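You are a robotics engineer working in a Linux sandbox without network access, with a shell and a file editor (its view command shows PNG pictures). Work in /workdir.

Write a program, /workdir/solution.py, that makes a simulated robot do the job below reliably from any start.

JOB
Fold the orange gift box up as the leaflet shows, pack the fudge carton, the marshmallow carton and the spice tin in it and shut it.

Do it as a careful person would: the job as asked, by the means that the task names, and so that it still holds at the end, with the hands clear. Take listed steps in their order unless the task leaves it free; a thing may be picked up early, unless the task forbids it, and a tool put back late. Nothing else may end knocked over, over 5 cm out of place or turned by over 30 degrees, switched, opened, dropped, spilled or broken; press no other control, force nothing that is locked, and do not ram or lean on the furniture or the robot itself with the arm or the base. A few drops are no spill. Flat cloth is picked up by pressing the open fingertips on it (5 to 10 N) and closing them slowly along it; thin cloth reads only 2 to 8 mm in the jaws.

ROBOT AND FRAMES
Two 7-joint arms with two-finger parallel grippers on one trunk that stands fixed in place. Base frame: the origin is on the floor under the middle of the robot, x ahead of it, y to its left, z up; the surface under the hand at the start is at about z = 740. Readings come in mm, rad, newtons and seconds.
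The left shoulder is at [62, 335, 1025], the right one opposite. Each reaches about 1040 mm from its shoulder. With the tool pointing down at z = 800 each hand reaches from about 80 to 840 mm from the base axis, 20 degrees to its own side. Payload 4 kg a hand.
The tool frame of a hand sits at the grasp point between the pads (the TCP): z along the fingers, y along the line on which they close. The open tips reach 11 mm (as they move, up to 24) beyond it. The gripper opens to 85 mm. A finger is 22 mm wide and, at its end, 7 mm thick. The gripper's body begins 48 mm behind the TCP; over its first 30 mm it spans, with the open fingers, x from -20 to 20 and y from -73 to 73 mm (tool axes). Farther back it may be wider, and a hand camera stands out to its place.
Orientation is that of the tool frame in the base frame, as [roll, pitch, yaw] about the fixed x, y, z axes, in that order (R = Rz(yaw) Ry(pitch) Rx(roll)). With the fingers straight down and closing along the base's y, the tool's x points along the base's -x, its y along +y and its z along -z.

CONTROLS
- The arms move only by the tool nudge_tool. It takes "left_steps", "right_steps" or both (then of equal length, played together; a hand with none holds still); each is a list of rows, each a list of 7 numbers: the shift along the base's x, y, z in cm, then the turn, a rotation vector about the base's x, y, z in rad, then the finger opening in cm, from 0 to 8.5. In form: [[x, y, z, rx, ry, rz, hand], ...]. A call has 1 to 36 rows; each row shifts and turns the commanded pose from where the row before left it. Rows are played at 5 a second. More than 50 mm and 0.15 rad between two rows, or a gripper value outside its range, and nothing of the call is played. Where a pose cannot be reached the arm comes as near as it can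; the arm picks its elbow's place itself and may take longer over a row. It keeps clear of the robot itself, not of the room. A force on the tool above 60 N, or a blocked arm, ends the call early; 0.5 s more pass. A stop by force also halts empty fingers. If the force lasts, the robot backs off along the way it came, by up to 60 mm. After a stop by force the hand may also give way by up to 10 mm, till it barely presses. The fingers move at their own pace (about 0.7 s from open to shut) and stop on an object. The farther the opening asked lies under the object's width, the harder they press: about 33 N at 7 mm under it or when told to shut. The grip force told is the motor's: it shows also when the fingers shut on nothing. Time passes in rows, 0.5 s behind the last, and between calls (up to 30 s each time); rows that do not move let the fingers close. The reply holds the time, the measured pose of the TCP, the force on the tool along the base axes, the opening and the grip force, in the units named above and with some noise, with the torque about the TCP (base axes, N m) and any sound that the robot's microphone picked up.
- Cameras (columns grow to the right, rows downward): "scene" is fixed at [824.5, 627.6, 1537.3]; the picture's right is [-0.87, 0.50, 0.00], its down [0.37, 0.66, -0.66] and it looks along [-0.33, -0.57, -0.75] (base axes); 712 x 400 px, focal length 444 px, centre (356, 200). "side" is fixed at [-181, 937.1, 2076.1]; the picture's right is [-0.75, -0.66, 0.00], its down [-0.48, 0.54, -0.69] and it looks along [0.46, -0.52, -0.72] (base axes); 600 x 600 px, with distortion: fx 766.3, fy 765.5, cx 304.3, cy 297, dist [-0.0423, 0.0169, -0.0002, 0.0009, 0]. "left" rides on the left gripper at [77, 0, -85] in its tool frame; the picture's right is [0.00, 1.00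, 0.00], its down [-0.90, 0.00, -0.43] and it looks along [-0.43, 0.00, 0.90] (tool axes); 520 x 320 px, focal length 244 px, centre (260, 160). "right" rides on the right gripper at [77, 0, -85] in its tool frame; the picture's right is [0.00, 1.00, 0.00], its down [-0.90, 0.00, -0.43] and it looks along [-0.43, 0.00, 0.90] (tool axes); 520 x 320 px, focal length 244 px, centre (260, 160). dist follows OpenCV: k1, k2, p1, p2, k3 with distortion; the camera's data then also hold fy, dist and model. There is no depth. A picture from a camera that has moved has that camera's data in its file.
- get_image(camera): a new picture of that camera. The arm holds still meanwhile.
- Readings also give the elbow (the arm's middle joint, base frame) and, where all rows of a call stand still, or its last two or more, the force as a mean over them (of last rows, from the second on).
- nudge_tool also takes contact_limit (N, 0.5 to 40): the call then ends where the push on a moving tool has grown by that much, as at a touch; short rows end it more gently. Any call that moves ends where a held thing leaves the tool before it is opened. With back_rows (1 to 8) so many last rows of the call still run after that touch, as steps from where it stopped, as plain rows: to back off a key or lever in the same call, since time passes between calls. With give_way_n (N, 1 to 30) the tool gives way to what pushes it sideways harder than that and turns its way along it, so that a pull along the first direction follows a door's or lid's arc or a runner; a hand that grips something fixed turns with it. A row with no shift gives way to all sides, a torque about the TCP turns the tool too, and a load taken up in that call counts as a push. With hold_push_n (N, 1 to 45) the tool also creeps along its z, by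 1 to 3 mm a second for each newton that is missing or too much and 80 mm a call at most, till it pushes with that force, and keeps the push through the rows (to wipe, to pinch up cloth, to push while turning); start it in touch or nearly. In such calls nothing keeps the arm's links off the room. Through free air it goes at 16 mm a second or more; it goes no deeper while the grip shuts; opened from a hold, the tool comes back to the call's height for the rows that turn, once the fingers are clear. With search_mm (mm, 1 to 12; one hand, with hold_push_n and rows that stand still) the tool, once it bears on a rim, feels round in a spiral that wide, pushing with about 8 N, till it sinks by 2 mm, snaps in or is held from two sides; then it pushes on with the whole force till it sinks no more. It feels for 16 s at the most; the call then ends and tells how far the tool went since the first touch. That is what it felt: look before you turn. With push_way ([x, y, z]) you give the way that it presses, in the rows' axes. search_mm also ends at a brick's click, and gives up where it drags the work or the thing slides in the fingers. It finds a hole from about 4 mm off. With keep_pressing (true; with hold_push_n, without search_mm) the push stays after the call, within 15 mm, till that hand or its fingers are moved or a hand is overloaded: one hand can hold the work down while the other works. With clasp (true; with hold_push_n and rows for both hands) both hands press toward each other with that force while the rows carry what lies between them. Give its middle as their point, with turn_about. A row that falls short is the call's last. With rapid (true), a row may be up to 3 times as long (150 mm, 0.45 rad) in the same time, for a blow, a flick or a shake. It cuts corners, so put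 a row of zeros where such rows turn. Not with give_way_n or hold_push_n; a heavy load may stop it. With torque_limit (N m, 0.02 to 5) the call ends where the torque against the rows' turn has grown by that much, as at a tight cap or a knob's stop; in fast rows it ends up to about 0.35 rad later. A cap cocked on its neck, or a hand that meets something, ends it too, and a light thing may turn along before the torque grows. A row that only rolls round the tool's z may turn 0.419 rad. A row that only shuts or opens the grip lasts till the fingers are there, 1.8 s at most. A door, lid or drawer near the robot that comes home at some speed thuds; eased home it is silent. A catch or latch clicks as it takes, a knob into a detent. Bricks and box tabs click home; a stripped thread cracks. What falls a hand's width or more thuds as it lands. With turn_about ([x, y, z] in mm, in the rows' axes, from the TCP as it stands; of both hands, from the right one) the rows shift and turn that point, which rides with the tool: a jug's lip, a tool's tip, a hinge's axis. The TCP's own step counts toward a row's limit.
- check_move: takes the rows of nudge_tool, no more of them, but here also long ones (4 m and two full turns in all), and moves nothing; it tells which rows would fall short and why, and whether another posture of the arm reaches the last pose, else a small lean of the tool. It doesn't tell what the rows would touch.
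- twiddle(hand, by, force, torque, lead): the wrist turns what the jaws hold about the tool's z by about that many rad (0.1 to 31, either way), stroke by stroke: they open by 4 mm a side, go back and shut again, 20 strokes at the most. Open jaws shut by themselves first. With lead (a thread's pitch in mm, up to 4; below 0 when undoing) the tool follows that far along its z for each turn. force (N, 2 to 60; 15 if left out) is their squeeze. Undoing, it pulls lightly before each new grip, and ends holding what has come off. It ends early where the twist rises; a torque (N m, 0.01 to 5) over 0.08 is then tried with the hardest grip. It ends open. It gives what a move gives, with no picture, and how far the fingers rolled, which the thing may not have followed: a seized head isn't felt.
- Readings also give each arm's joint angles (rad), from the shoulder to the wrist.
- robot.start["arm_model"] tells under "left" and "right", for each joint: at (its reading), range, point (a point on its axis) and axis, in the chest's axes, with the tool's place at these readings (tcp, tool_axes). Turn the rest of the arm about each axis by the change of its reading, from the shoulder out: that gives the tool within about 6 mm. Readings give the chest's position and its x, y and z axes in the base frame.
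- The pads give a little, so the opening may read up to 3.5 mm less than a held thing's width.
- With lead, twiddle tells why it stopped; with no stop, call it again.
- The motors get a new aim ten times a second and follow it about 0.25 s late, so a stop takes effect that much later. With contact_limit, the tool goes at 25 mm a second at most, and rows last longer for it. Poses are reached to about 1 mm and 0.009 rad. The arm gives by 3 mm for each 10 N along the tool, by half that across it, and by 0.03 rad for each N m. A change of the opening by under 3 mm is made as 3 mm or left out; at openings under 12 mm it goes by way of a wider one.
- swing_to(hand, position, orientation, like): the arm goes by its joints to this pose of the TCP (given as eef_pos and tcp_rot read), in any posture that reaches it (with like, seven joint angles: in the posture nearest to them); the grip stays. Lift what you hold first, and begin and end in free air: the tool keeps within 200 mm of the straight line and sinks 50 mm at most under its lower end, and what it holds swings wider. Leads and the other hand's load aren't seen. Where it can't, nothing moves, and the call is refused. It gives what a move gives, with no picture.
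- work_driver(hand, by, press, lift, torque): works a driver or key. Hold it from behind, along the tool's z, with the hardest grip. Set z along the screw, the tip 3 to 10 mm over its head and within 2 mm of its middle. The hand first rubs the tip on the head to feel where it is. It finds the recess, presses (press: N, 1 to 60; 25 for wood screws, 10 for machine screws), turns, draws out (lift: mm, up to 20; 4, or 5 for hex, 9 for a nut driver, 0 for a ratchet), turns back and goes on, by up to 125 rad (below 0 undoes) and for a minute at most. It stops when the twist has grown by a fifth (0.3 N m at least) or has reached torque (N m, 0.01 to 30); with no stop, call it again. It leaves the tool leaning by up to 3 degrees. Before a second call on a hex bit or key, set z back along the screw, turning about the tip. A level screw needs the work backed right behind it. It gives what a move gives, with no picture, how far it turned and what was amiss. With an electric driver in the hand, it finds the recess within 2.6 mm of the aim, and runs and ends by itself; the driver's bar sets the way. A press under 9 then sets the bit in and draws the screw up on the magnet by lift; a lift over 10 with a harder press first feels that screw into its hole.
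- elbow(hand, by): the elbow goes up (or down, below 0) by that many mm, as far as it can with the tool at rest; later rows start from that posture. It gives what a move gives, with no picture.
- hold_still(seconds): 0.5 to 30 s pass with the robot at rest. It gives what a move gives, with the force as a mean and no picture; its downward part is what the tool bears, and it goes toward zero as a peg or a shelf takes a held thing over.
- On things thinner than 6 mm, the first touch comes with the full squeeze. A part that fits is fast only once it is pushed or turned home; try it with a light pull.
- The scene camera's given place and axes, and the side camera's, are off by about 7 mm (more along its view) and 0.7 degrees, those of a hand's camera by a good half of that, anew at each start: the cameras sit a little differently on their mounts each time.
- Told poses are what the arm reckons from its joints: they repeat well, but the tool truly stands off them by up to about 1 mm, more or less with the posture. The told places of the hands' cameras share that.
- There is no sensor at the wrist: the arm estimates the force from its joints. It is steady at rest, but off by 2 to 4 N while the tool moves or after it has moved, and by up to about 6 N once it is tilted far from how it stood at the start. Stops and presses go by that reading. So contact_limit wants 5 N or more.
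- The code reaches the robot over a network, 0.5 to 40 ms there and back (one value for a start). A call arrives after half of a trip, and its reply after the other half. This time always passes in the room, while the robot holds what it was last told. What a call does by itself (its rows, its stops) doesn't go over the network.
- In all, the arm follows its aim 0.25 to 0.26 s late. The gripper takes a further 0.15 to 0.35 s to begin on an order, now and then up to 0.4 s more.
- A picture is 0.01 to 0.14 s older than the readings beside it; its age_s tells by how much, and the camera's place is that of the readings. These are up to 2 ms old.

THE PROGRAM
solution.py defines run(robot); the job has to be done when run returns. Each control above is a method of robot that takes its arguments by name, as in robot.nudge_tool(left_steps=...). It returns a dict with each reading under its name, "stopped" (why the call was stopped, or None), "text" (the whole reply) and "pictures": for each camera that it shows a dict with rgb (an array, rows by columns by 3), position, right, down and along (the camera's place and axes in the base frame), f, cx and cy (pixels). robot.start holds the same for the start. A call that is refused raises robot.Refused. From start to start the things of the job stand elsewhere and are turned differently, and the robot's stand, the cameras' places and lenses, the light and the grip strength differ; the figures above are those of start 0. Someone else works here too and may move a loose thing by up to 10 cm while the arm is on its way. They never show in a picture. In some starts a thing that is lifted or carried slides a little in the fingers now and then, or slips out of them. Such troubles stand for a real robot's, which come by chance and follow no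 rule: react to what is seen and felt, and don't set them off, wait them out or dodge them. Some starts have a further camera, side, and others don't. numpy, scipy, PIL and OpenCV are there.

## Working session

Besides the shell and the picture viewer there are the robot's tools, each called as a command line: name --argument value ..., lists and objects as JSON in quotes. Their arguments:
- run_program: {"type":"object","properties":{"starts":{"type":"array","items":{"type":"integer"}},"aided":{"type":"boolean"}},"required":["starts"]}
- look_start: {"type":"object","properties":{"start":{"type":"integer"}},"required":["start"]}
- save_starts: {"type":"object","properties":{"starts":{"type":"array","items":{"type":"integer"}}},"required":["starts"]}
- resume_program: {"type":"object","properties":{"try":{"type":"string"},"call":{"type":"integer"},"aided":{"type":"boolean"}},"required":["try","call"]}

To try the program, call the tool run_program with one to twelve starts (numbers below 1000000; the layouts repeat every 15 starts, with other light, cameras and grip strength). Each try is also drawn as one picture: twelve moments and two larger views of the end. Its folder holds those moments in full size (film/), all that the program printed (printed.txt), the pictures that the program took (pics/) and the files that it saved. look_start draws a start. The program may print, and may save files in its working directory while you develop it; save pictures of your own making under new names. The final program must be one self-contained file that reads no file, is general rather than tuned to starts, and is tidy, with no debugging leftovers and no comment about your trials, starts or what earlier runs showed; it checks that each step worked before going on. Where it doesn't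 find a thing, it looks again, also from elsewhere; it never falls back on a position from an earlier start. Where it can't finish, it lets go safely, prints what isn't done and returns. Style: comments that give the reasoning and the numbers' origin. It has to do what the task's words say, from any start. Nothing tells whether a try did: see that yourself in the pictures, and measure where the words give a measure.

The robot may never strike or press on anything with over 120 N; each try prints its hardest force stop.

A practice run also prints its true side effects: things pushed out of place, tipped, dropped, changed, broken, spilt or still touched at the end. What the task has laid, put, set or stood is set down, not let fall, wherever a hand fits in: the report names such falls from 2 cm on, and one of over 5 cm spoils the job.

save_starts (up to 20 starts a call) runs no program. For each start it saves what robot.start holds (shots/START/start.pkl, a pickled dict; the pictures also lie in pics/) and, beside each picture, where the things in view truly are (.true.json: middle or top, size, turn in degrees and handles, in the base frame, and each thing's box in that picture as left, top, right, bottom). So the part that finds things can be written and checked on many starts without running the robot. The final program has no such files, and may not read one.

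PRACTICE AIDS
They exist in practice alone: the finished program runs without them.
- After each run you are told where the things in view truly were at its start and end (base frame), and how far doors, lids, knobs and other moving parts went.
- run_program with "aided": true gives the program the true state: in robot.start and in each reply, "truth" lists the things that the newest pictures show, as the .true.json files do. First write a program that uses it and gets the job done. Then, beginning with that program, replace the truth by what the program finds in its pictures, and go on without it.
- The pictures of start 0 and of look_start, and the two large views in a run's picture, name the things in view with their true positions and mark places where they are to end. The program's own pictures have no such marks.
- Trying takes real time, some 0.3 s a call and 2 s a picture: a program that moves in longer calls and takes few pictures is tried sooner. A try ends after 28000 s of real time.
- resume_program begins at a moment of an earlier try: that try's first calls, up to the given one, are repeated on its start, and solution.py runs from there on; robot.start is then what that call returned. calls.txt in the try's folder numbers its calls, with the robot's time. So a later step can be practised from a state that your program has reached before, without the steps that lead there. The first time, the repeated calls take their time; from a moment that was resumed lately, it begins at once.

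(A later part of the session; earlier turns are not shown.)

resume_program --try "042_start38" --call 224 --aided true

```text
start 38: the program ran to its end; ended at 591 s after 48 calls; force stops 0; side effects: gift box left side is still touched; gift box left inner is still touched; picture: runs/045_start38/film.png
truly, at the start (base frame, mm): orange gift box middle [605.0, -31.0, 741.0], turned -73.0 degrees; fudge carton middle [649.0, 268.0, 755.0], turned 103.0 degrees; orange gift box inside top [609.0, -30.0, 743.0], turned -73.0 degrees; marshmallow carton middle [875.0, 201.0, 756.0], turned -179.0 degrees; spice tin middle [768.0, -248.0, 756.0], turned 25.0 degrees; orange gift box right front ear middle [555.0, -174.0, 741.0], turned to -0.0 degrees (shut 90.0, open 0.0); orange gift box front wall middle [519.0, -57.0, 741.0], turned to 0.0 degrees (shut 90.0, open 0.0); orange gift box right outer wall middle [642.0, -153.0, 741.0], turned to 0.0 degrees (shut 90.0, open 0.0); orange gift box right wall top middle [651.0, -184.0, 741.0], turned to 0.0 degrees (shut 90.0, open 0.0); orange gift box right inner wall middle [660.0, -215.0, 741.0], turned to 0.0 degrees (shut 90.0, open 0.0); orange gift box right back ear middle [726.0, -123.0, 741.0], turned to 0.0 degrees (shut 90.0, open 0.0); orange gift box left front ear middle [485.0, 61.0, 741.0], turned to -0.0 degrees (shut 90.0, open 0.0); orange gift box back wall middle [692.0, -5.0, 741.0], turned to -0.0 degrees (shut 90.0, open 0.0); orange gift box left inner wall middle [551.0, 153.0, 741.0], turned to 0.0 degrees (shut 90.0, open 0.0); orange gift box left wall top middle [560.0, 122.0, 741.0], turned to 0.0 degrees (shut 90.0, open 0.0); orange gift box left outer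 wall middle [569.0, 91.0, 741.0], turned to 0.0 degrees (shut 90.0, open 0.0)
truly, at the end (base frame, mm): orange gift box middle [662.0, 24.0, 985.0], turned -16.0 degrees; fudge carton middle [608.0, 400.0, 755.0], turned 103.0 degrees; orange gift box inside top [663.0, 28.0, 984.0], turned -16.0 degrees; marshmallow carton middle [728.0, 400.0, 756.0], turned -179.0 degrees; spice tin middle [749.0, -401.0, 756.0], turned 25.0 degrees; orange gift box left wall top middle [573.0, 85.0, 1015.0], turned to 60.3 degrees (shut 90.0, open 0.0); orange gift box left inner wall middle [576.0, 69.0, 994.0], turned to 119.3 degrees (shut 90.0, open 0.0); orange gift box left outer wall middle [570.0, 68.0, 990.0], turned to 90.4 degrees (shut 90.0, open 0.0); orange gift box left back ear middle [586.0, 97.0, 971.0], turned to 90.0 degrees (shut 90.0, open 0.0); orange gift box left front ear middle [560.0, 39.0, 1013.0], turned to 90.0 degrees (shut 90.0, open 0.0); orange gift box left lid wing middle [586.0, 180.0, 1020.0], turned to 9.0 degrees (shut 90.0, open 0.0); orange gift box back wall middle [684.0, 91.0, 973.0], turned to 82.6 degrees (shut 90.0, open 0.0); orange gift box front wall middle [640.0, -9.0, 1044.0], turned to 82.6 degrees (shut 90.0, open 0.0); orange gift box lid middle [689.0, 151.0, 1038.0], turned to -0.7 degrees (shut 90.0, open 0.0); orange gift box right back ear middle [765.0, 44.0, 1008.0], turned to 88.4 degrees (shut 90.0, open 0.0); orange gift box right front ear middle [738.0, -13.0, 1050.0], turned to 90.7 degrees (shut 90.0, open 0.0)
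truly, parts that move: orange gift box right front ear turns from 90 (shut) to 0 (open) degrees: -0 at the start, -0 to 160.9 on the way, 90.7 at the end; orange gift box front wall turns from 90 (shut) to 0 (open) degrees: 0 at the start, 0 to 128.4 on the way, 82.6 at the end; orange gift box right outer wall turns from 90 (shut) to 0 (open) degrees: 0 at the start, 0 to 94 on the way, 46.8 at the end; orange gift box right wall top turns from 90 (shut) to 0 (open) degrees: 0 at the start, 0 to 6.6 on the way, 1.2 at the end; orange gift box right inner wall turns from 90 (shut) to 0 (open) degrees: 0 at the start, 0 to 5.2 on the way, 1.2 at the end; orange gift box right back ear turns from 90 (shut) to 0 (open) degrees: 0 at the start, -0.1 to 155.8 on the way, 88.4 at the end; orange gift box left front ear turns from 90 (shut) to 0 (open) degrees: -0 at the start, -0 to 164.2 on the way, 90 at the end; orange gift box back wall turns from 90 (shut) to 0 (open) degrees: -0 at the start, -0.7 to 134.2 on the way, 82.6 at the end
101 ([575.0, -216.0, 741.0], -90.0) fr83 ba83 Rfe91 Lfe89 Lbe89 Lw9 Lo89 Lt65 Li106 r z831.0 f[-4. -3. -4.] o0 l z779.6 f[4. 4. 3.] o17 clicks 0
99 ([575.0, -216.0, 741.0], -90.0) fr83 ba83 Rfe91 Lfe89 Lbe89 Lw9 Lo89 Lt65 Li105 r z833.1 f[-2. -1. -2.] o0 l z780.0 f[4. 1. 1.] o16 clicks 0
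97 ([575.0, -217.0, 742.0], -89.0) fr83 ba83 Rfe91 Lfe89 Lbe89 Lw9 Lo89 Lt65 Li105 r z834.7 f[-1. -2. -1.] o0 l z779.4 f[2. 2. 1.] o17 clicks 0
95 ([574.0, -217.0, 742.0], -90.0) fr83 ba83 Rfe91 Lfe89 Lbe89 Lw9 Lo89 Lt66 Li105 r z834.8 f[-1. -0. -2.] o0 l z779.7 f[ 0.  1. -1.] o17 clicks 0
the box was not recognised
  #216 look q0.99 at [ 566.6 -210.1  -89.8] err[-1.4 -1.1  0.2] fr68/68 ba68/68 Rfe88/91 Rbe91/89 Ro51/48 Lfe97/93 Lbe89 Lw10 Lo48
  #218 draw_upright:1231 TEXT ['stopped in row 6 (right hand): the held thing left the tool; the commanded pose is now the measured one']
  #227 look q0.95 at [ 574.  -221.   -90.7] err[ 1.  -1.  -0.7] fr84/83 ba83/83 Rfe88 Rbe92 Ro49 Lfe97/90 Lbe90/90 Lw11/9 Lo90/90 Lt80/69 Li98/111
  #255 look q0.04 at [698.  -46.8 -62.3] err[ 37.  -69.8 -45.3] TILT36 fl16 fr30/82 ba97/82 Rfe78/91 Rbe91/88 Ro62 Lfe120/90 Lbe92/90 Lw13/9 Lo117/90 Lt80/60 Li98/119
  #258 look q0.00 at [ 780.8 -105.3  -65.9] err[ 200.8 -237.3 -155.9] TILT35 fr74/82 ba83/83 Rfe88/91 Rbe92/88 Ro49 Lfe103/90 Lbe90/90 Lw11/9 Lo100/90 Lt80/60 Li98/119
  #261 look q0.02 at [714.5 -33.7 -87.6] err[ 52.5 -57.7 -71.6] TILT36 fr56/83 ba93/83 Rfe82/91 Rbe91/88 Ro67 Lfe131/90 Lbe110/90 Lw3/9 Lo129/90 Lt80/60 Li98/119
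```

```bash
cd /workdir && wc -l src/*.py && ls runs | tail -20
```

```text
   87 src/a_base.py
  103 src/b_shape.py
  248 src/c_see.py
  168 src/d_arms.py
  133 src/e_bench.py
  173 src/f_porter.py
  438 src/g_folder.py
   89 src/h_job.py
 1439 total
038_start27
039_start12
039_start3
039_start7
039_start8
040_start12
040_start3
040_start7
040_start8
041_start1
041_start12
041_start3
041_start7
042_start30
042_start31
042_start38
042_start40
043_start38
044_start38
045_start38
```

```bash
cd /workdir && cat src/a_base.py src/b_shape.py
```

```text
import itertools
import math
import re
from collections import namedtuple
from functools import partial

import cv2
import numpy as np
from scipy.spatial.transform import Rotation

TABLE = 740.0                      # height of the table top, from the task
RIGHT, LEFT = 1, -1                # a hand's number is also the sign that mirrors its moves
NAME = {RIGHT: "right", LEFT: "left"}
SHOULDER = {hand: np.array([62, -335 * hand, 1025]) for hand in NAME}
U, V, Z = np.eye(3)                # box axes: to the right, toward the lid, up

# A waypoint of a hand. pace is the most that it moves in one row, in mm; the robot allows 50.
Way = namedtuple("Way", "position turn opening pace", defaults=[45])


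class Trouble(Exception):
    """A step did not give what it should."""


def sin(deg):
    return math.sin(math.radians(deg))


def cos(deg):
    return math.cos(math.radians(deg))


def wrap(deg, period=360):
    return (deg + period / 2) % period - period / 2


def norm(vector):
    return float(np.linalg.norm(vector))


def rot(axis, deg):
    """Matrix of a turn about a unit axis."""
    x, y, z = axis
    cross = np.array([[0, -z, y], [z, 0, -x], [-y, x, 0]])
    return np.eye(3) + sin(deg) * cross + (1 - cos(deg)) * cross @ cross


def tip_length(opening):
    """How far the fingertips stand beyond the TCP: 24 mm shut, 11 mm open, on a 57 mm link."""
    return 24 - math.sqrt(57 ** 2 - 6 ** 2) + math.sqrt(57 ** 2 - (opening / 2 - 6) ** 2)


def attitude(camera=180, out=0, near=0):
    """Orientation of the right hand in box axes, starting from fingers straight down.

    camera: where its camera stands (0 lid side, 90 inner side, 180 front, -90 outer side).
    out, near: how far its body leans to its own side and toward the front, in degrees.
    """
    return rot(U, near) @ rot(V, out) @ rot(Z, camera) @ np.column_stack([V, U, -Z])


class Frame:
    """A place and heading on the table; with yaw -90, v points away from the robot."""

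    def __init__(self, x, y, yaw=-90.0):
        self.origin, self.yaw, self.axes = np.array([x, y, TABLE]), yaw, rot(Z, yaw)

    def world(self, point):
        return self.origin + np.asarray(point, float) @ self.axes.T

    def local(self, point):
        return (np.asarray(point, float) - self.origin) @ self.axes

    def pose(self, hand, tip, turn, opening=0, finger=0, pace=45):
        """Waypoint that puts the fingertips at tip. It is written for the right hand and mirrored
        for the left. finger = 1 or -1 puts the pad on that side of the tool's y there instead."""
        tcp = np.asarray(tip, float) - turn @ [0, finger * opening / 2, tip_length(opening)]
        mirror = np.diag([hand, 1.0, 1.0])
        return Way(self.world(mirror @ tcp), self.axes @ mirror @ turn @ np.diag([1.0, hand, 1.0]), opening, pace)

    def moved(self, u=0.0, v=0.0, turn=0.0):
        return Frame(*self.world((u, v, 0))[:2], self.yaw + turn)

    def gap(self, other):
        """How far two places of the box differ at its side walls, in mm."""
        return max(norm(self.world(p) - other.world(p)) for p in (100 * U, -100 * U))


# ---------------------------------------------------------------------------------------------
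# The shapes of the things. The blank is measured flat, in mm, from the middle of its floor.

CARD = 3.0                         # thickness; every crease turns about the card's mid-plane
HALF_DEPTH = 61.5                  # middle of the floor to the front and back creases
LID_CREASE, TUCK_CREASE = 119.6, 239.2
EAR_CREASE, WING_CREASE = 95.0, 87.0
SIDE_CREASE, TOP_CREASE, INNER_CREASE = 98.2, 156.4, 163.2


def both_ways(half, flip):
    return half + [tuple(np.multiply(point, flip)) for point in reversed(half)]


def blank_panels():
    """name: (panel it hangs on, point and axis of its crease, convex pieces of its outline).
    Panels that come in pairs are named (panel, side). The floor's angle is that by which the box has tipped back."""
    def wide(*half):
        return both_ways(list(half), (-1, 1))

    def deep(*half):
        return both_ways(list(half), (1, -1))

    panels = {
        "floor": ("table", HALF_DEPTH * V, -U, [wide((SIDE_CREASE, -HALF_DEPTH), (SIDE_CREASE, HALF_DEPTH))]),
        "front": ("floor", -HALF_DEPTH * V, -U, [wide((EAR_CREASE, -119.3), (EAR_CREASE, -HALF_DEPTH))]),
        "back": ("floor", HALF_DEPTH * V, U, [wide((EAR_CREASE, HALF_DEPTH), (EAR_CREASE, LID_CREASE))]),
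        "lid": ("back", LID_CREASE * V, U, [wide((WING_CREASE, LID_CREASE), (WING_CREASE, TUCK_CREASE))]),
        "tuck": ("lid", TUCK_CREASE * V, U, [wide((82, TUCK_CREASE), (82, 272), (77, 285), (64, 290.5))]),
    }
    ear = [(EAR_CREASE, 64), (148, 64), (151.8, 68), (151.8, 101), (127, 114.7), (EAR_CREASE, 117.5)]
    wing = [(WING_CREASE, 121), (100, 125.5), (110, 133), (124, 151.5), (135.4, 172), (135.4, 215), (WING_CREASE, 232.5)]
    tab = [(218, 22), (221.6, 23), (221.6, 43), (218, 44)]
    pairs = {
        "front ear": ("front", EAR_CREASE, [np.multiply(ear, (1, -1))]),
        "back ear": ("back", EAR_CREASE, [ear]),
        "wing": ("lid", WING_CREASE, [wing]),
        "outer": ("floor", SIDE_CREASE, [deep((SIDE_CREASE, HALF_DEPTH), (TOP_CREASE, HALF_DEPTH))]),
        "top": ("outer", TOP_CREASE, [deep((TOP_CREASE, 58), (INNER_CREASE, 58))]),
        "inner": ("top", INNER_CREASE, [deep((INNER_CREASE, 58), (218.8, 55.2)), tab, np.multiply(tab, (1, -1))]),
    }
    for side, (name, (parent, crease, pieces)) in itertools.product((RIGHT, LEFT), pairs.items()):
        panels[name, side] = ((parent, side) if parent in pairs else parent, side * crease * U, -side * V,
                              [np.multiply(piece, (side, 1)) for piece in pieces])
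    return panels


def prism(outline, height):
    return np.array([(*point, z) for z in (0, height) for point in outline], float)


PANELS = blank_panels()
CREASES = list(PANELS)
SLABS = {name: [prism(piece, CARD) for piece in panel[3]] for name, panel in PANELS.items()}
DOTS = {name: [np.array([(u, v, CARD / 2) for u in range(-210, 211, 20) for v in range(-110, 291, 20)
                         if cv2.pointPolygonTest(np.float32(panel[3][0]), (u, v), False) > 0]).reshape(-1, 3)]
        for name, panel in PANELS.items()}


def box_solid(state, shapes=SLABS):
    """Convex pieces of the box in the base frame, or with DOTS points spread evenly over it.
    state = x, y, yaw and the angles of CREASES."""
    frame = Frame(*state[:3])
    placed = {"table": (frame.axes, frame.origin)}
    for name, angle in zip(CREASES, state[3:]):
        parent, point, axis, _ = PANELS[name]
        (turn, shift), own, point = placed[parent], rot(axis, angle), point + CARD / 2 * Z
        placed[name] = turn @ own, shift + turn @ (point - own @ point)
    return [slab @ turn.T + shift for name, (turn, shift) in placed.items() for slab in shapes.get(name, ())]


class Item:
    """A thing to pack. Sizes are length, width and height as it lies; place is x, y, yaw and the
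    height of its underside over the table."""

    def __init__(self, name, colours, size, is_round=False):
        self.name, self.colours, self.size, self.is_round = name, colours, size, is_round
        self.upright = size, is_round
        self.place, self.handled = None, False

    def ways_to_lie(self):
        """As it is meant to or, if it may have slipped from the fingers, on its side."""
        (length, width, height), _ = self.upright
        return [self.upright] + [((length, height, width), False)] * self.handled

    def solid(self):
        return item_solid(self.place, self.size, self.is_round)[0]


def item_solid(place, size, is_round):
    if is_round:
        outline = [(cos(a), sin(a)) for a in range(0, 360, 15)]
    else:
        outline = [(1, 1), (-1, 1), (-1, -1), (1, -1)]
    return [Frame(*place[:3]).world(prism(np.multiply(outline, size[:2]) / 2, size[2])) + place[3] * Z]


def clearance(first, second):
    """Gap between two convex shapes seen from above, below zero where they overlap."""
    ways = np.array([(cos(a), sin(a)) for a in range(0, 360, 5)]).T
    return float(((first[:, :2] @ ways).min(0) - (second[:, :2] @ ways).max(0)).max())
```

```bash
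cd /workdir && cat src/g_folder.py
```

```text
# ---------------------------------------------------------------------------------------------
# Folding. Card springs back: a crease comes to rest at about 0.57 of the angle at which it was held
# for some seconds. So each one is folded far over, kept there, and then led back.

BOTH = {RIGHT: None, LEFT: None}
FLAT = np.vstack(box_solid([0] * (3 + len(CREASES)))) - TABLE * Z
MIDDLE = np.vstack(box_solid([0] * (3 + len(CREASES)), DOTS)).mean(0) * (1, 1, 0)   # of the blank's weight
# Inside corners of the blank's outline in which a shut hand's tip (14 by 22 mm) touches two edges,
# each with a step out of it. Two tips in facing corners hold the blank by its shape alone.
NOTCH, CORNER = np.array([(121, 127, 0), (16, 4, 0)]), np.array([(159.3, 73, 0), (9, 9, 0)])
GRIPS = np.array([pair[::order] for order in (1, -1) for pair in (   # for the right hand and the left
    (NOTCH, NOTCH * (-1, 1, 1)), (NOTCH, -CORNER), (NOTCH * (-1, 1, 1), CORNER * (1, -1, 1)),
    (CORNER, -CORNER), (CORNER * (1, -1, 1), CORNER * (-1, 1, 1)))])
# Creases seen along their length, as (distance from the box's middle, height).
WALL_FOOT, SIDE_FOOT = (HALF_DEPTH, CARD / 2), (SIDE_CREASE, CARD / 2)


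def swung(crease, angle, radius, off=0.0):
    """The point so far along a panel that has swung up by angle, and so far off it on its outer side."""
    return np.add(crease, (radius * cos(angle) + off * sin(angle), radius * sin(angle) - off * cos(angle)))


def stretched(hand, way):
    """The same place for shut tips that point straight down, but if it is far, with the hand leaning toward
    its shoulder: each degree gains 5.8 mm. The tips rise by as much as their near edge would dip."""
    inward = (SHOULDER[hand] - way.position) * (1, 1, 0)
    lean = np.clip((norm(inward) - 685) / 5.8, 0, 10)
    turn = rot(np.cross(Z, inward) / norm(inward), lean) @ way.turn
    return way._replace(position=way.position + tip_length(0) * (way.turn - turn)[:, 2] + 9 * sin(lean) * Z, turn=turn)


class Folder(Porter):
    def risks(self, frame):
        """For each of GRIPS, what speaks against holding the blank so when it lies at frame."""
        outline, tips = frame.world(FLAT), frame.world(GRIPS[:, :, 0] + GRIPS[:, :, 1])
        # It must stay clear of the robot's beam (x = 168), of the leaflet and of the things set aside.
        near_things = (max(0, 190 - outline[:, 0].min()) + max(0, self.edge.local(outline)[:, 1].max() - 440)
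                       + sum(max(0, 65 - np.linalg.norm(outline[:, :2] - item.place[:2], axis=1).min()) for item in self.items))
        off_table = self.edge.local(tips)[..., 1].min(1) < 5
        stretch = np.linalg.norm((tips - [SHOULDER[RIGHT], SHOULDER[LEFT]])[..., :2], axis=2).max(1)
        line = tips[:, 1] - tips[:, 0]                                # beyond 70 degrees the arms would cross
        possible = (stretch < 765) & (line[:, 1] > cos(70) * np.linalg.norm(line, axis=1)) & (tips[..., 0].min(1) > 240)
        return np.where(possible, 10 * near_things + 10 * off_table + (stretch - 680).clip(0) / 5, np.inf)

    def stroke(self, goal):
        """Plans the blank's way to goal in turns of 10 degrees, each at the best of many places, with as few
        changes of grip as can be. Gives the first grip and the frames to go through with it."""
        left = wrap(goal.yaw - self.box.yaw)
        places = [self.edge.world((u, v, 0)) for u in (-90, -45, 0, 45, 90) for v in range(90, 300, 20)]
        stations = [[self.box], *([Frame(*(place - rot(Z, yaw) @ MIDDLE)[:2], yaw) for place in places] for yaw in
                                  self.box.yaw + np.linspace(0, left, 2 + int(abs(left) / 10))), [goal]]
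        # Backward from the goal: the cost to go from each frame, with the grip kept and with a change allowed.
        cost, plan = self.risks(goal)[None], []
        for here, there in reversed(list(zip(stations, stations[1:]))):
            travel = np.linalg.norm(np.array([a.world(MIDDLE) for a in here])[:, None] - [b.world(MIDDLE) for b in there], axis=2)
            onward, risk = travel[..., None] / 30 + cost, np.array([self.risks(frame) for frame in here])
            kept = risk + onward.min(1)
            cost = np.minimum(kept, risk + 60 + kept.min(1, keepdims=True))
            plan.insert(0, (there, onward.argmin(1), kept > cost))
        grip, frames, index = kept[0].argmin(), [self.box], 0
        if np.isinf(kept[0, grip]):
            return None, None
        for there, following, change in plan:
            if change[index, grip] or abs(wrap(there[0].yaw - self.box.yaw)) > 110:   # as far as the wrists roll
                break
            index = following[index, grip]
            frames.append(there[index])
        return dict(zip((RIGHT, LEFT), GRIPS[grip])), frames

    def slide_blank(self, goal):
        """A pad grips the card no better than the table does, so the blank is moved between two tips."""
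        def paths(*stations, pace=45):
            return {hand: [stretched(hand, frame.pose(hand, (corner + out * step) * (hand, 1, 1) + z * Z,
                                                      attitude(cameras[hand]), pace=pace))
                           for frame, out, z in stations] for hand, (corner, step) in pins.items()}

        pins, frames = self.stroke(goal)
        if not pins:
            return self.drag_blank()
        heading = frames[0].yaw + wrap(frames[-1].yaw - frames[0].yaw) / 2 + 90
        cameras = {hand: 0 if abs(wrap(hand * heading - 30)) < 90 else 180 for hand in NAME}
        self.arms.move(paths((self.box, 1, 75)))
        if not self.locate([self.view(hand) for hand in NAME]) or self.box.gap(frames[0]) > 12:
            return None
        # Tips that don't bear on the table ride up on the card; but one that has to come over its edge must clear it.
        over_edge = min(self.edge.local(frame.world(corner))[1] for frame in frames for corner, _ in pins.values()) < 8
        z = 0.6 if over_edge else -1.3
        self.arms.move(paths((self.box, 1, 12)))
        self.arms.move(paths((self.box, 1, z), (self.box, 0.4, z), (self.box, 0, z), pace=7))
        self.arms.move(paths(*((frame, 0, z) for frame in frames[1:]), pace=20))
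        self.box = frames[-1]
        return self.arms.move(paths((self.box, 0.5, z + 1), (self.box, 0.8, 15), (self.box, 1, 60)))

    def drag_blank(self):
        """Where no two corners can be reached, pressed tips still take the blank part of their way."""
        middle = Frame(*self.box.world(MIDDLE)[:2])
        hand, way_home = RIGHT if middle.origin[1] < 0 else LEFT, self.edge.world((0, 170, 0)) - middle.origin
        down = middle.pose(hand, (0, 0, -2), attitude(0, 10, 25), pace=5)
        dragged = shifted(down, way_home * min(1, 120 / norm(way_home)), pace=15)
        self.arms.go(hand, backed(down, 80), backed(down, 15), down, dragged, backed(dragged, 80))

    def line_up(self):
        """Lays the blank square to the table's edge, with half of its front wall beyond it."""
        goal = self.edge.moved(v=90)
        for _ in range(7):
            if self.lies_at(goal, 6, 3):
                return
            self.slide_blank(goal)
            self.look(BOTH)
        raise Trouble("the blank could not be laid at the table's edge")

    def shift(self, goal, depth, turn):
        """Slides the box by its raised front wall until it lies within these limits of goal."""
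        for _ in range(5):
            if self.angles["floor"] > 8:                              # the lid outweighs the rest until it is well up
                self.hold_floor(LEFT, 90)
                self.lift_off(LEFT)
                self.angles["floor"] = 0
                self.look(BOTH, ["floor", "back"])
                continue
            if self.lies_at(goal, depth, turn):
                return
            wall = self.angles["front"]
            out, z = swung(WALL_FOOT, wall, 34)

            def at(frame, opening, back=0, pace=45):
                way = frame.pose(LEFT, (0, -out, z), attitude(90, 0, 90 - wall))
                return backed(way, back, pace)._replace(opening=opening)

            self.arms.go(LEFT, at(self.box, 36, 100), at(self.box, 36, 55))
            planned = self.box
            self.look({RIGHT: 90})
            if self.box.gap(planned) < 12:
                self.arms.go(LEFT, at(self.box, 36, pace=25))
                self.arms.grip(LEFT, 0)
                self.arms.move({LEFT: [at(goal, 0, pace=15)], RIGHT: [self.post(RIGHT, 90, goal)]})
                self.arms.grip(LEFT, 30)
                self.box = goal
            self.arms.go(LEFT, backed(self.arms.aim[LEFT], 90))
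            self.look(BOTH)
        raise Trouble("the box could not be slid into place")

    def to_edge(self, u=0):
        """With 42 mm of the floor beyond the edge a finger gets under the side flaps, and the box still lies firmly."""
        self.shift(self.edge.moved(u, 20), 5, 2.5)

    def to_distance(self, x, least, u=0):
        """A hand that leans outward has its wrist right before its shoulder, where it can't come near.
        So the box goes out to about x, and at least so far behind the edge."""
        self.shift(self.edge.moved(u, np.clip(x - self.edge.origin[0], least, 260)), 15, 5)

    def overhang(self, u):
        """Where the table's edge passes under the box, as v at this u."""
        return -self.edge.local(self.box.world((u, 0, 0)))[1]

    def poise(self, hand, path, camera):
        """Brings the hand that is to hold the box close over it, and the other to its post with its camera
        set for its work. The box is then checked, as it may have been moved while they were on their way."""
        planned = self.box
        self.arms.move({hand: path, -hand: [self.post(-hand, camera)]})
        self.look({-hand: camera})
        if self.box.gap(planned) > 8:
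            raise Trouble("the box has been moved")

    def hold_floor(self, hand, camera):
        """Presses the floor down with shut tips; 10 mm of the arm's give make about 20 N."""
        def at(z, u=25, pace=45):
            return self.box.pose(hand, (u, 0, z), attitude(-90, 15), pace=pace)

        self.poise(hand, [self.post(hand, -90), at(110, 55), at(80)], camera)
        self.arms.go(hand, at(16), at(-7, pace=5))

    def lift_off(self, hand):
        self.arms.go(hand, shifted(self.arms.aim[hand], 20 * Z), shifted(self.arms.aim[hand], 110 * Z))

    def front_wall(self):
        """One finger of the open left hand hooks under the overhanging wall and takes it over."""
        def hold(z, pace=45):      # leaning out of the other hand's way
            return self.box.pose(RIGHT, (-21, 14, z), attitude(0, 30, -20), pace=pace)

        def pad(out, z, pace=45):
            return self.box.pose(LEFT, (42, -out, z), attitude(90, 0, lean), 85, -1, pace)

        def hook(angle, pace=45):  # the pad bears on the wall's edge, its tip 12 mm farther down
            out, z = swung(WALL_FOOT, angle, 55.3)
            return pad(out - 12 * sin(lean), z - 12 * cos(lean), pace)

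        def push(angle):           # the tip bears on the wall's face
            return pad(*swung(WALL_FOOT, angle, 47, CARD / 2))

        lean = 35
        self.line_up()
        self.poise(RIGHT, [hold(60)], 90)
        self.arms.move({RIGHT: [hold(40), hold(12), hold(-6, 5)], LEFT: [pad(135, 110), pad(135, 40), pad(130, -12)]})
        self.arms.go(LEFT, hook(0, 6), *map(hook, (8, 16, 25, 35, 45)), *map(push, np.linspace(60, 138, 7)))
        self.arms.wait(4)
        self.arms.go(LEFT, *map(push, (120, 100, 80, 65)), pad(100, 95), self.post(LEFT))
        self.lift_off(RIGHT)

    def lift_back(self):
        """The right hand rocks the box over the table's edge, so that the lid rises and the left hand
        gets under its wing. Lifted by the lid, the card breaks at the back crease, which has the longer lever."""
        def rock(tilt, z, pace=45):
            turn, edge = rot(U, tilt), self.overhang(-40) * V
            return self.box.pose(RIGHT, edge + turn @ ((-40, -4, z) - edge), turn @ attitude(90, 20), 56, pace=pace)

        def beside(u, z, pace=45):
            return self.box.pose(LEFT, (u, 196, z), attitude(90, 62), pace=pace)

        def under(angle, u=82, out=75, off=11):   # the tip leads, so that the knuckles don't bend the wing
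            radius = np.interp(angle, (25, 55), (135, 100))           # nearer the lid's own crease, which is to stay straight
            return self.box.pose(LEFT, (u, *swung(WALL_FOOT, angle, radius, off)), rot(Z, np.clip(angle / 3 - 5, 0, 18)) @ attitude(90, out))

        self.to_edge()
        self.poise(RIGHT, [self.post(RIGHT, 90), rock(0, 85)], 90)
        self.arms.move({RIGHT: [rock(0, 50), rock(0, 14)], LEFT: [beside(175, 90), beside(165, 14)]})
        self.arms.go(RIGHT, rock(0, 0, 5), rock(7, 0), rock(14, 0))
        self.arms.go(LEFT, beside(100, 14, 20))
        self.arms.go(RIGHT, rock(7, -2), rock(0, -5), rock(-2, -7))
        self.arms.go(LEFT, under(15, 97, 62, 10), under(25, 90, 70, 12), *map(under, (35, 45, 55, 65, 75, 84)))
        self.arms.wait(4)
        self.arms.go(LEFT, *map(under, (70, 55, 40)), under(35, 200, 70), self.box.pose(LEFT, (230, 150, 150), attitude(45, 35)))
        self.arms.go(RIGHT, rock(0, 6, 6), rock(0, 16)._replace(opening=30), rock(0, 110)._replace(opening=30))

    def pinched(self, hand, crease, spot, lean):
        """Waypoints of a hand that holds a flap by its faces and turns with it about a crease at (v, z).
        spot is where the tips are, from the crease, when the flap points straight up."""
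        def way(angle, opening=0, back=0):
            turn = rot(U, angle)
            return backed(self.box.pose(hand, (0, *crease) + turn @ spot, turn @ attitude(-90, lean), opening), back)
        return way

    def back_wall(self):
        """The wall is taken far over by its left ear, while the table holds the floor."""
        self.to_distance(500, 20, 80)
        self.hold_floor(RIGHT, -90)
        way = self.pinched(LEFT, WALL_FOOT, (126, 0, 27), 37)
        first = max(55, self.angles["back"]) - 90                     # any lower, and the hand meets the table
        aside = self.box.axes @ -U
        self.arms.go(LEFT, shifted(way(first, 45), 100 * aside + 80 * Z), shifted(way(first, 45, 20), 40 * aside), way(first, 45))
        self.arms.grip(LEFT, 0)
        self.lift_off(RIGHT)
        self.arms.go(RIGHT, self.box.pose(RIGHT, (210, -20, 170), attitude(-90, 25)))
        self.arms.go(LEFT, *map(way, np.linspace(first, 45, 12)))
        self.arms.wait(4)
        self.arms.go(LEFT, *map(way, np.linspace(45, -12, 7)))
        self.arms.grip(LEFT, 35)
        self.arms.go(LEFT, way(-12, 35, 150))

    def ears(self, hand):
        """Shut tips sweep each ear round until it nearly lies on its wall, so that it rests at a right angle."""
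        self.to_distance(470, 20)
        self.hold_floor(-hand, -185)
        turn = attitude(-185, 40)
        for end, wall in ((-1, self.angles["front"]), (1, self.angles["back"])):
            def at(angle, radius=41):
                # The tip's middle keeps off the card by half the tip's size across it.
                off = CARD / 2 + 11 * abs(cos(angle)) + 5 * abs(sin(angle))
                u, v = swung((EAR_CREASE, -HALF_DEPTH - 24 * cos(wall) / sin(wall)), angle, radius, off)
                return self.box.pose(hand, (u, -end * v, 24), turn)

            self.arms.go(hand, self.box.pose(hand, (185, end * 80, 34), turn), at(-12, 70), at(-12), *map(at, np.linspace(0, 162, 10)))
            self.arms.wait(3)
            self.arms.go(hand, *map(at, (145, 128, 110, 92, 75)), self.box.pose(hand, (180, end * 20, 34), turn))
        self.arms.go(hand, self.box.pose(hand, (200, 0, 130), turn))
        self.lift_off(-hand)

    def roller(self, hand, near=0):
        """Three ways to place the hand that works a side flap, leaning outward: by (u, z) of its inner, upper
        tip, by where that tip is under the straight flap, and by (u, z) of both tips."""
        def at(tip, lean, opening=0, v=0):
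            return self.box.pose(hand, (tip[0], v, tip[1]), attitude(180, lean, near), opening, 1)

        def flap(angle, radius, lean, opening=0, v=0):
            return at(swung(SIDE_FOOT, angle, radius, 9), lean, opening, v)

        def tips(inner, outer, v=0):
            across, up = np.subtract(inner, outer)
            return at(inner, math.degrees(math.atan2(up, -across)), math.hypot(across, up), v)

        return at, flap, tips

    def outer_wall(self, hand):
        """A finger hooks under the side flap where it overhangs, and stands it up to break its first crease."""
        self.to_edge(-40)
        self.hold_floor(-hand, -180)
        at, flap, tips = self.roller(hand, near=-15)                  # leaning back keeps the wrist off the shoulder
        upright, v = tips((110, 93), (130, 52)), self.overhang(hand * 210) - 26
        self.arms.go(hand, at((250, 110), 50, 0, v), at((250, 40), 55, 0, v), at((245, -27), 55, 0, v), at((204, -27), 55, 0, v),
                     flap(-8, 105, 55, 0, v), flap(5, 104, 55, 0, v), flap(20, 102, 55, 0, v), flap(35, 100, 57, 0, -20),
                     flap(50, 97, 58, 20, -5), flap(65, 95, 60, 40), upright, tips((90, 91), (112, 51)))
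        self.arms.wait(1.5)
        self.arms.go(hand, upright, flap(65, 95, 60, 40), flap(50, 95, 60, 20), flap(38, 100, 57), flap(36, 150, 55), at((230, 150), 35))
        self.lift_off(-hand)

    def on_wall(self, hand, v, z, opening=36):
        return self.box.pose(hand, (95, v, z), attitude(180), 10)._replace(opening=opening)

    def pinch_wall(self, hand, v, z, camera):
        """Holds the box by a finished side wall."""
        self.poise(hand, [self.post(hand, 175), self.on_wall(hand, v, 100)], camera)
        self.arms.go(hand, self.on_wall(hand, v, z)._replace(pace=25))
        self.arms.grip(hand, 0)

    def unpinch(self, hand):
        self.arms.grip(hand, 32)
        self.arms.go(hand, shifted(self.arms.aim[hand], 100 * Z))

    def draw_upright(self, hand, camera):
        """Holds the box by the ears on this side. Front and back wall still lean out, and the fold would jam
        on their other ears; fingers that close as they press these ears down draw both walls upright."""
        def on_ears(z, opening=85, pace=45):
            return self.box.pose(hand, (96, 0, z), attitude(90), opening, pace=pace)

        self.poise(hand, [self.post(hand, 90), on_ears(95)], camera)
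        for _ in range(3):
            self.arms.go(hand, on_ears(70), on_ears(53, pace=4))
            if not self.arms.go(hand, *(on_ears(53 - 19 * k / 6, 85 - 58 * k / 6) for k in range(1, 7)), unbroken=True):
                return
            self.arms.go(hand, on_ears(70, 27, 10))
        raise Trouble("the ears keep slipping from under the fingers")

    def inner_wall(self, hand):
        """The outer finger stands the wall up, the inner one rolls the flap over the ears and down,
        and both pinch the double wall. A push on its top then sets the tabs in their slots."""
        self.to_distance(550, 80, -210 if hand == RIGHT else 80)
        second = self.angles["inner", -hand] > 80
        if second:
            self.pinch_wall(-hand, 12, 18, 175)
        else:
            self.draw_upright(-hand, 175)
        at, flap, tips = self.roller(hand)
        roll = [at((230, 150), 35), flap(36, 140, 55), flap(36, 100, 57), flap(50, 97, 58, 20), flap(65, 95, 60, 40),
                tips((110, 93), (130, 52)), tips((99, 92), (120, 51)), tips((90, 91), (112, 51)), tips((78, 87), (102, 50)),
                tips((68, 78), (100, 50)), tips((64, 68), (100, 50)), tips((62, 60), (100, 50)), tips((62, 52), (100, 48), 3),
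                tips((63, 43), (100, 43), 6), tips((66, 32), (100, 32), 10), tips((68, 22), (100, 22), 12), tips((69, 13), (100, 13), 12)]
        self.arms.call("elbow", hand=NAME[hand], by=-100)             # it has to be out for the wrist to roll this far
        self.arms.go(hand, *roll)
        rolled = norm(self.arms.measured(hand).position - roll[-1].position) < 8
        if not rolled:
            self.arms.go(hand, *reversed(roll))
        if second:
            self.unpinch(-hand)
        else:
            self.lift_off(-hand)
        if not rolled:
            raise Trouble("the fold has jammed")
        self.set_tabs(hand)

    def set_tabs(self, hand):
        """While this hand pinches the double wall, the other one leans in from the inside and presses its top."""
        def on_top(u, z, pace=45):
            return self.box.pose(-hand, (-u, -33, z), attitude(180, 55), pace=pace)

        self.arms.adopt(hand)
        self.arms.grip(hand, 0)
        folded = {("outer", hand): 90, ("top", hand): 80, ("inner", hand): 98, "front": 86, "back": 86}
        self.angles.update(folded)
        self.look({-hand: -180}, folded)
        # The top is only 10 mm wide, and the fingers that pinch it tell its place better than a picture.
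        self.box = self.box.moved(self.box.local(self.arms.measured(hand).position)[0] - hand * (SIDE_CREASE - 3.4))
        self.arms.go(-hand, on_top(-60, 120), on_top(50, 95))
        clicks = self.arms.clicks
        for u in PRESS:
            self.arms.go(-hand, on_top(u + 0.7, 80), on_top(u - 0.8, 56, 4))
            self.arms.grip(hand, 16)                                  # the inner wall must be free to slide down
            self.arms.go(-hand, on_top(u - 2.5, 41, 2.5), on_top(u, 68, 8), on_top(u, 80))
            self.probe(u)
            if self.arms.clicks > clicks:
                break
            self.arms.grip(hand, 0)
        self.arms.go(-hand, on_top(0, 120))
        self.unpinch(hand)

    def tuck(self):
        """The left hand takes the flap at the top of the upright lid by its faces and bends it forward."""
        self.to_distance(520, 80, -50)
        self.pinch_wall(RIGHT, -35, 38, -90)
        way = self.pinched(LEFT, self.on_lid(TUCK_CREASE - LID_CREASE), (52, 0, 22), 70)
        first = self.angles["back"] + self.angles["lid"] + self.angles["tuck"] - 90
        self.arms.go(LEFT, way(first, 45, 130), way(first, 45, 60), way(first, 45))
        self.arms.grip(LEFT, 0)
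        self.arms.go(LEFT, *map(way, np.linspace(first, 122, 16)))
        self.arms.wait(4)
        self.arms.go(LEFT, *map(way, np.linspace(122, 72, 7)))
        self.arms.grip(LEFT, 35)
        self.arms.go(LEFT, way(72, 35, 130))
        self.unpinch(RIGHT)

    def on_lid(self, distance):
        """(v, z) of the lid so far from its crease."""
        crease = swung(WALL_FOOT, self.angles["back"], LID_CREASE - HALF_DEPTH)
        return swung(crease, self.angles["back"] + self.angles["lid"], distance)

    def wing(self, hand):
        """Like an ear, but the lid gives way to the push, so the tips lead by up to 12 mm."""
        self.pinch_wall(-hand, -35, 38, 0)
        crease, turn = self.on_lid(72)[0], attitude(0, 75)

        def at(angle):
            u, v = swung((WING_CREASE, -crease), angle, 39, CARD / 2 + 11 * abs(cos(angle)) + 2 * abs(sin(angle)))
            lead = 12 * sin(np.clip(2 * angle, 0, 180)) - 9 * max(0, angle - 90) / 68
            return self.box.pose(hand, (u, -v - lead, 132), turn)

        self.arms.go(hand, self.box.pose(hand, (200, crease - 10, 150), turn), self.box.pose(hand, (190, crease + 25, 135), turn),
                     *map(at, (*range(-15, 91, 15), *np.linspace(105, 158, 5))))
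        self.arms.wait(3)
        self.arms.go(hand, *map(at, (140, 120, 100, 80)), self.box.pose(hand, (170, 10, 135), turn))
        self.unpinch(-hand)

    def shut(self):
        """The open right hand brings the lid forward with its rear finger and curls the tuck flap with
        its front one, so that the flap goes in behind the front wall. The left hand steadies the box."""
        def brace(u, z, pace=45):
            return self.box.pose(LEFT, (u, -25, z), attitude(90, 82), pace=pace)

        def on_lid(angle, distance=93, off=CARD / 2):
            return swung(swung(WALL_FOOT, 90, LID_CREASE - HALF_DEPTH), 90 + angle, distance, off)

        def rear(tip, lean, opening, pace=45):
            return self.box.pose(RIGHT, (0, *tip), attitude(90, 0, lean), opening, 1, pace)

        def both(angle, tuck, radius=32):
            line = on_lid(angle) - swung(on_lid(angle, TUCK_CREASE - LID_CREASE, 0), 90 + angle + tuck, radius, CARD / 2)
            return rear(on_lid(angle), math.degrees(math.atan2(line[1], line[0])), norm(line))

        self.poise(LEFT, [self.post(LEFT, 90), brace(150, 110), brace(93, 88)], 90)
        self.arms.go(LEFT, brace(93, 62, 5))
        self.arms.go(RIGHT, rear((80, 260), 0, 85), rear((80, 160), 0, 85), rear(on_lid(-5), 0, 85),
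                     *(rear(on_lid(angle), lean, 85) for angle, lean in ((10, -4), (20, -10), (30, -16), (38, -22), (45, -25))))
        self.arms.grip(RIGHT, 52)  # the front tip is now over the flap's crease, and comes down on its outer face
        self.arms.go(RIGHT, both(46, 66), both(48, 80), both(50, 92), both(53, 104), both(56, 114), both(58, 118),
                     both(62, 118), both(66, 116), both(70, 113, 30), both(74, 110, 28))
        self.arms.go(RIGHT, *(rear(on_lid(angle), lean, 60) for angle, lean in ((75, 12), (79, 0), (84, -8), (88, -10))),
                     rear(on_lid(93), -10, 60, 4))
        self.arms.wait(4)
        self.arms.move({RIGHT: [rear(on_lid(80), -10, 60), rear((0, 200), 0, 60)], LEFT: [brace(93, 92), brace(170, 130)]})
```

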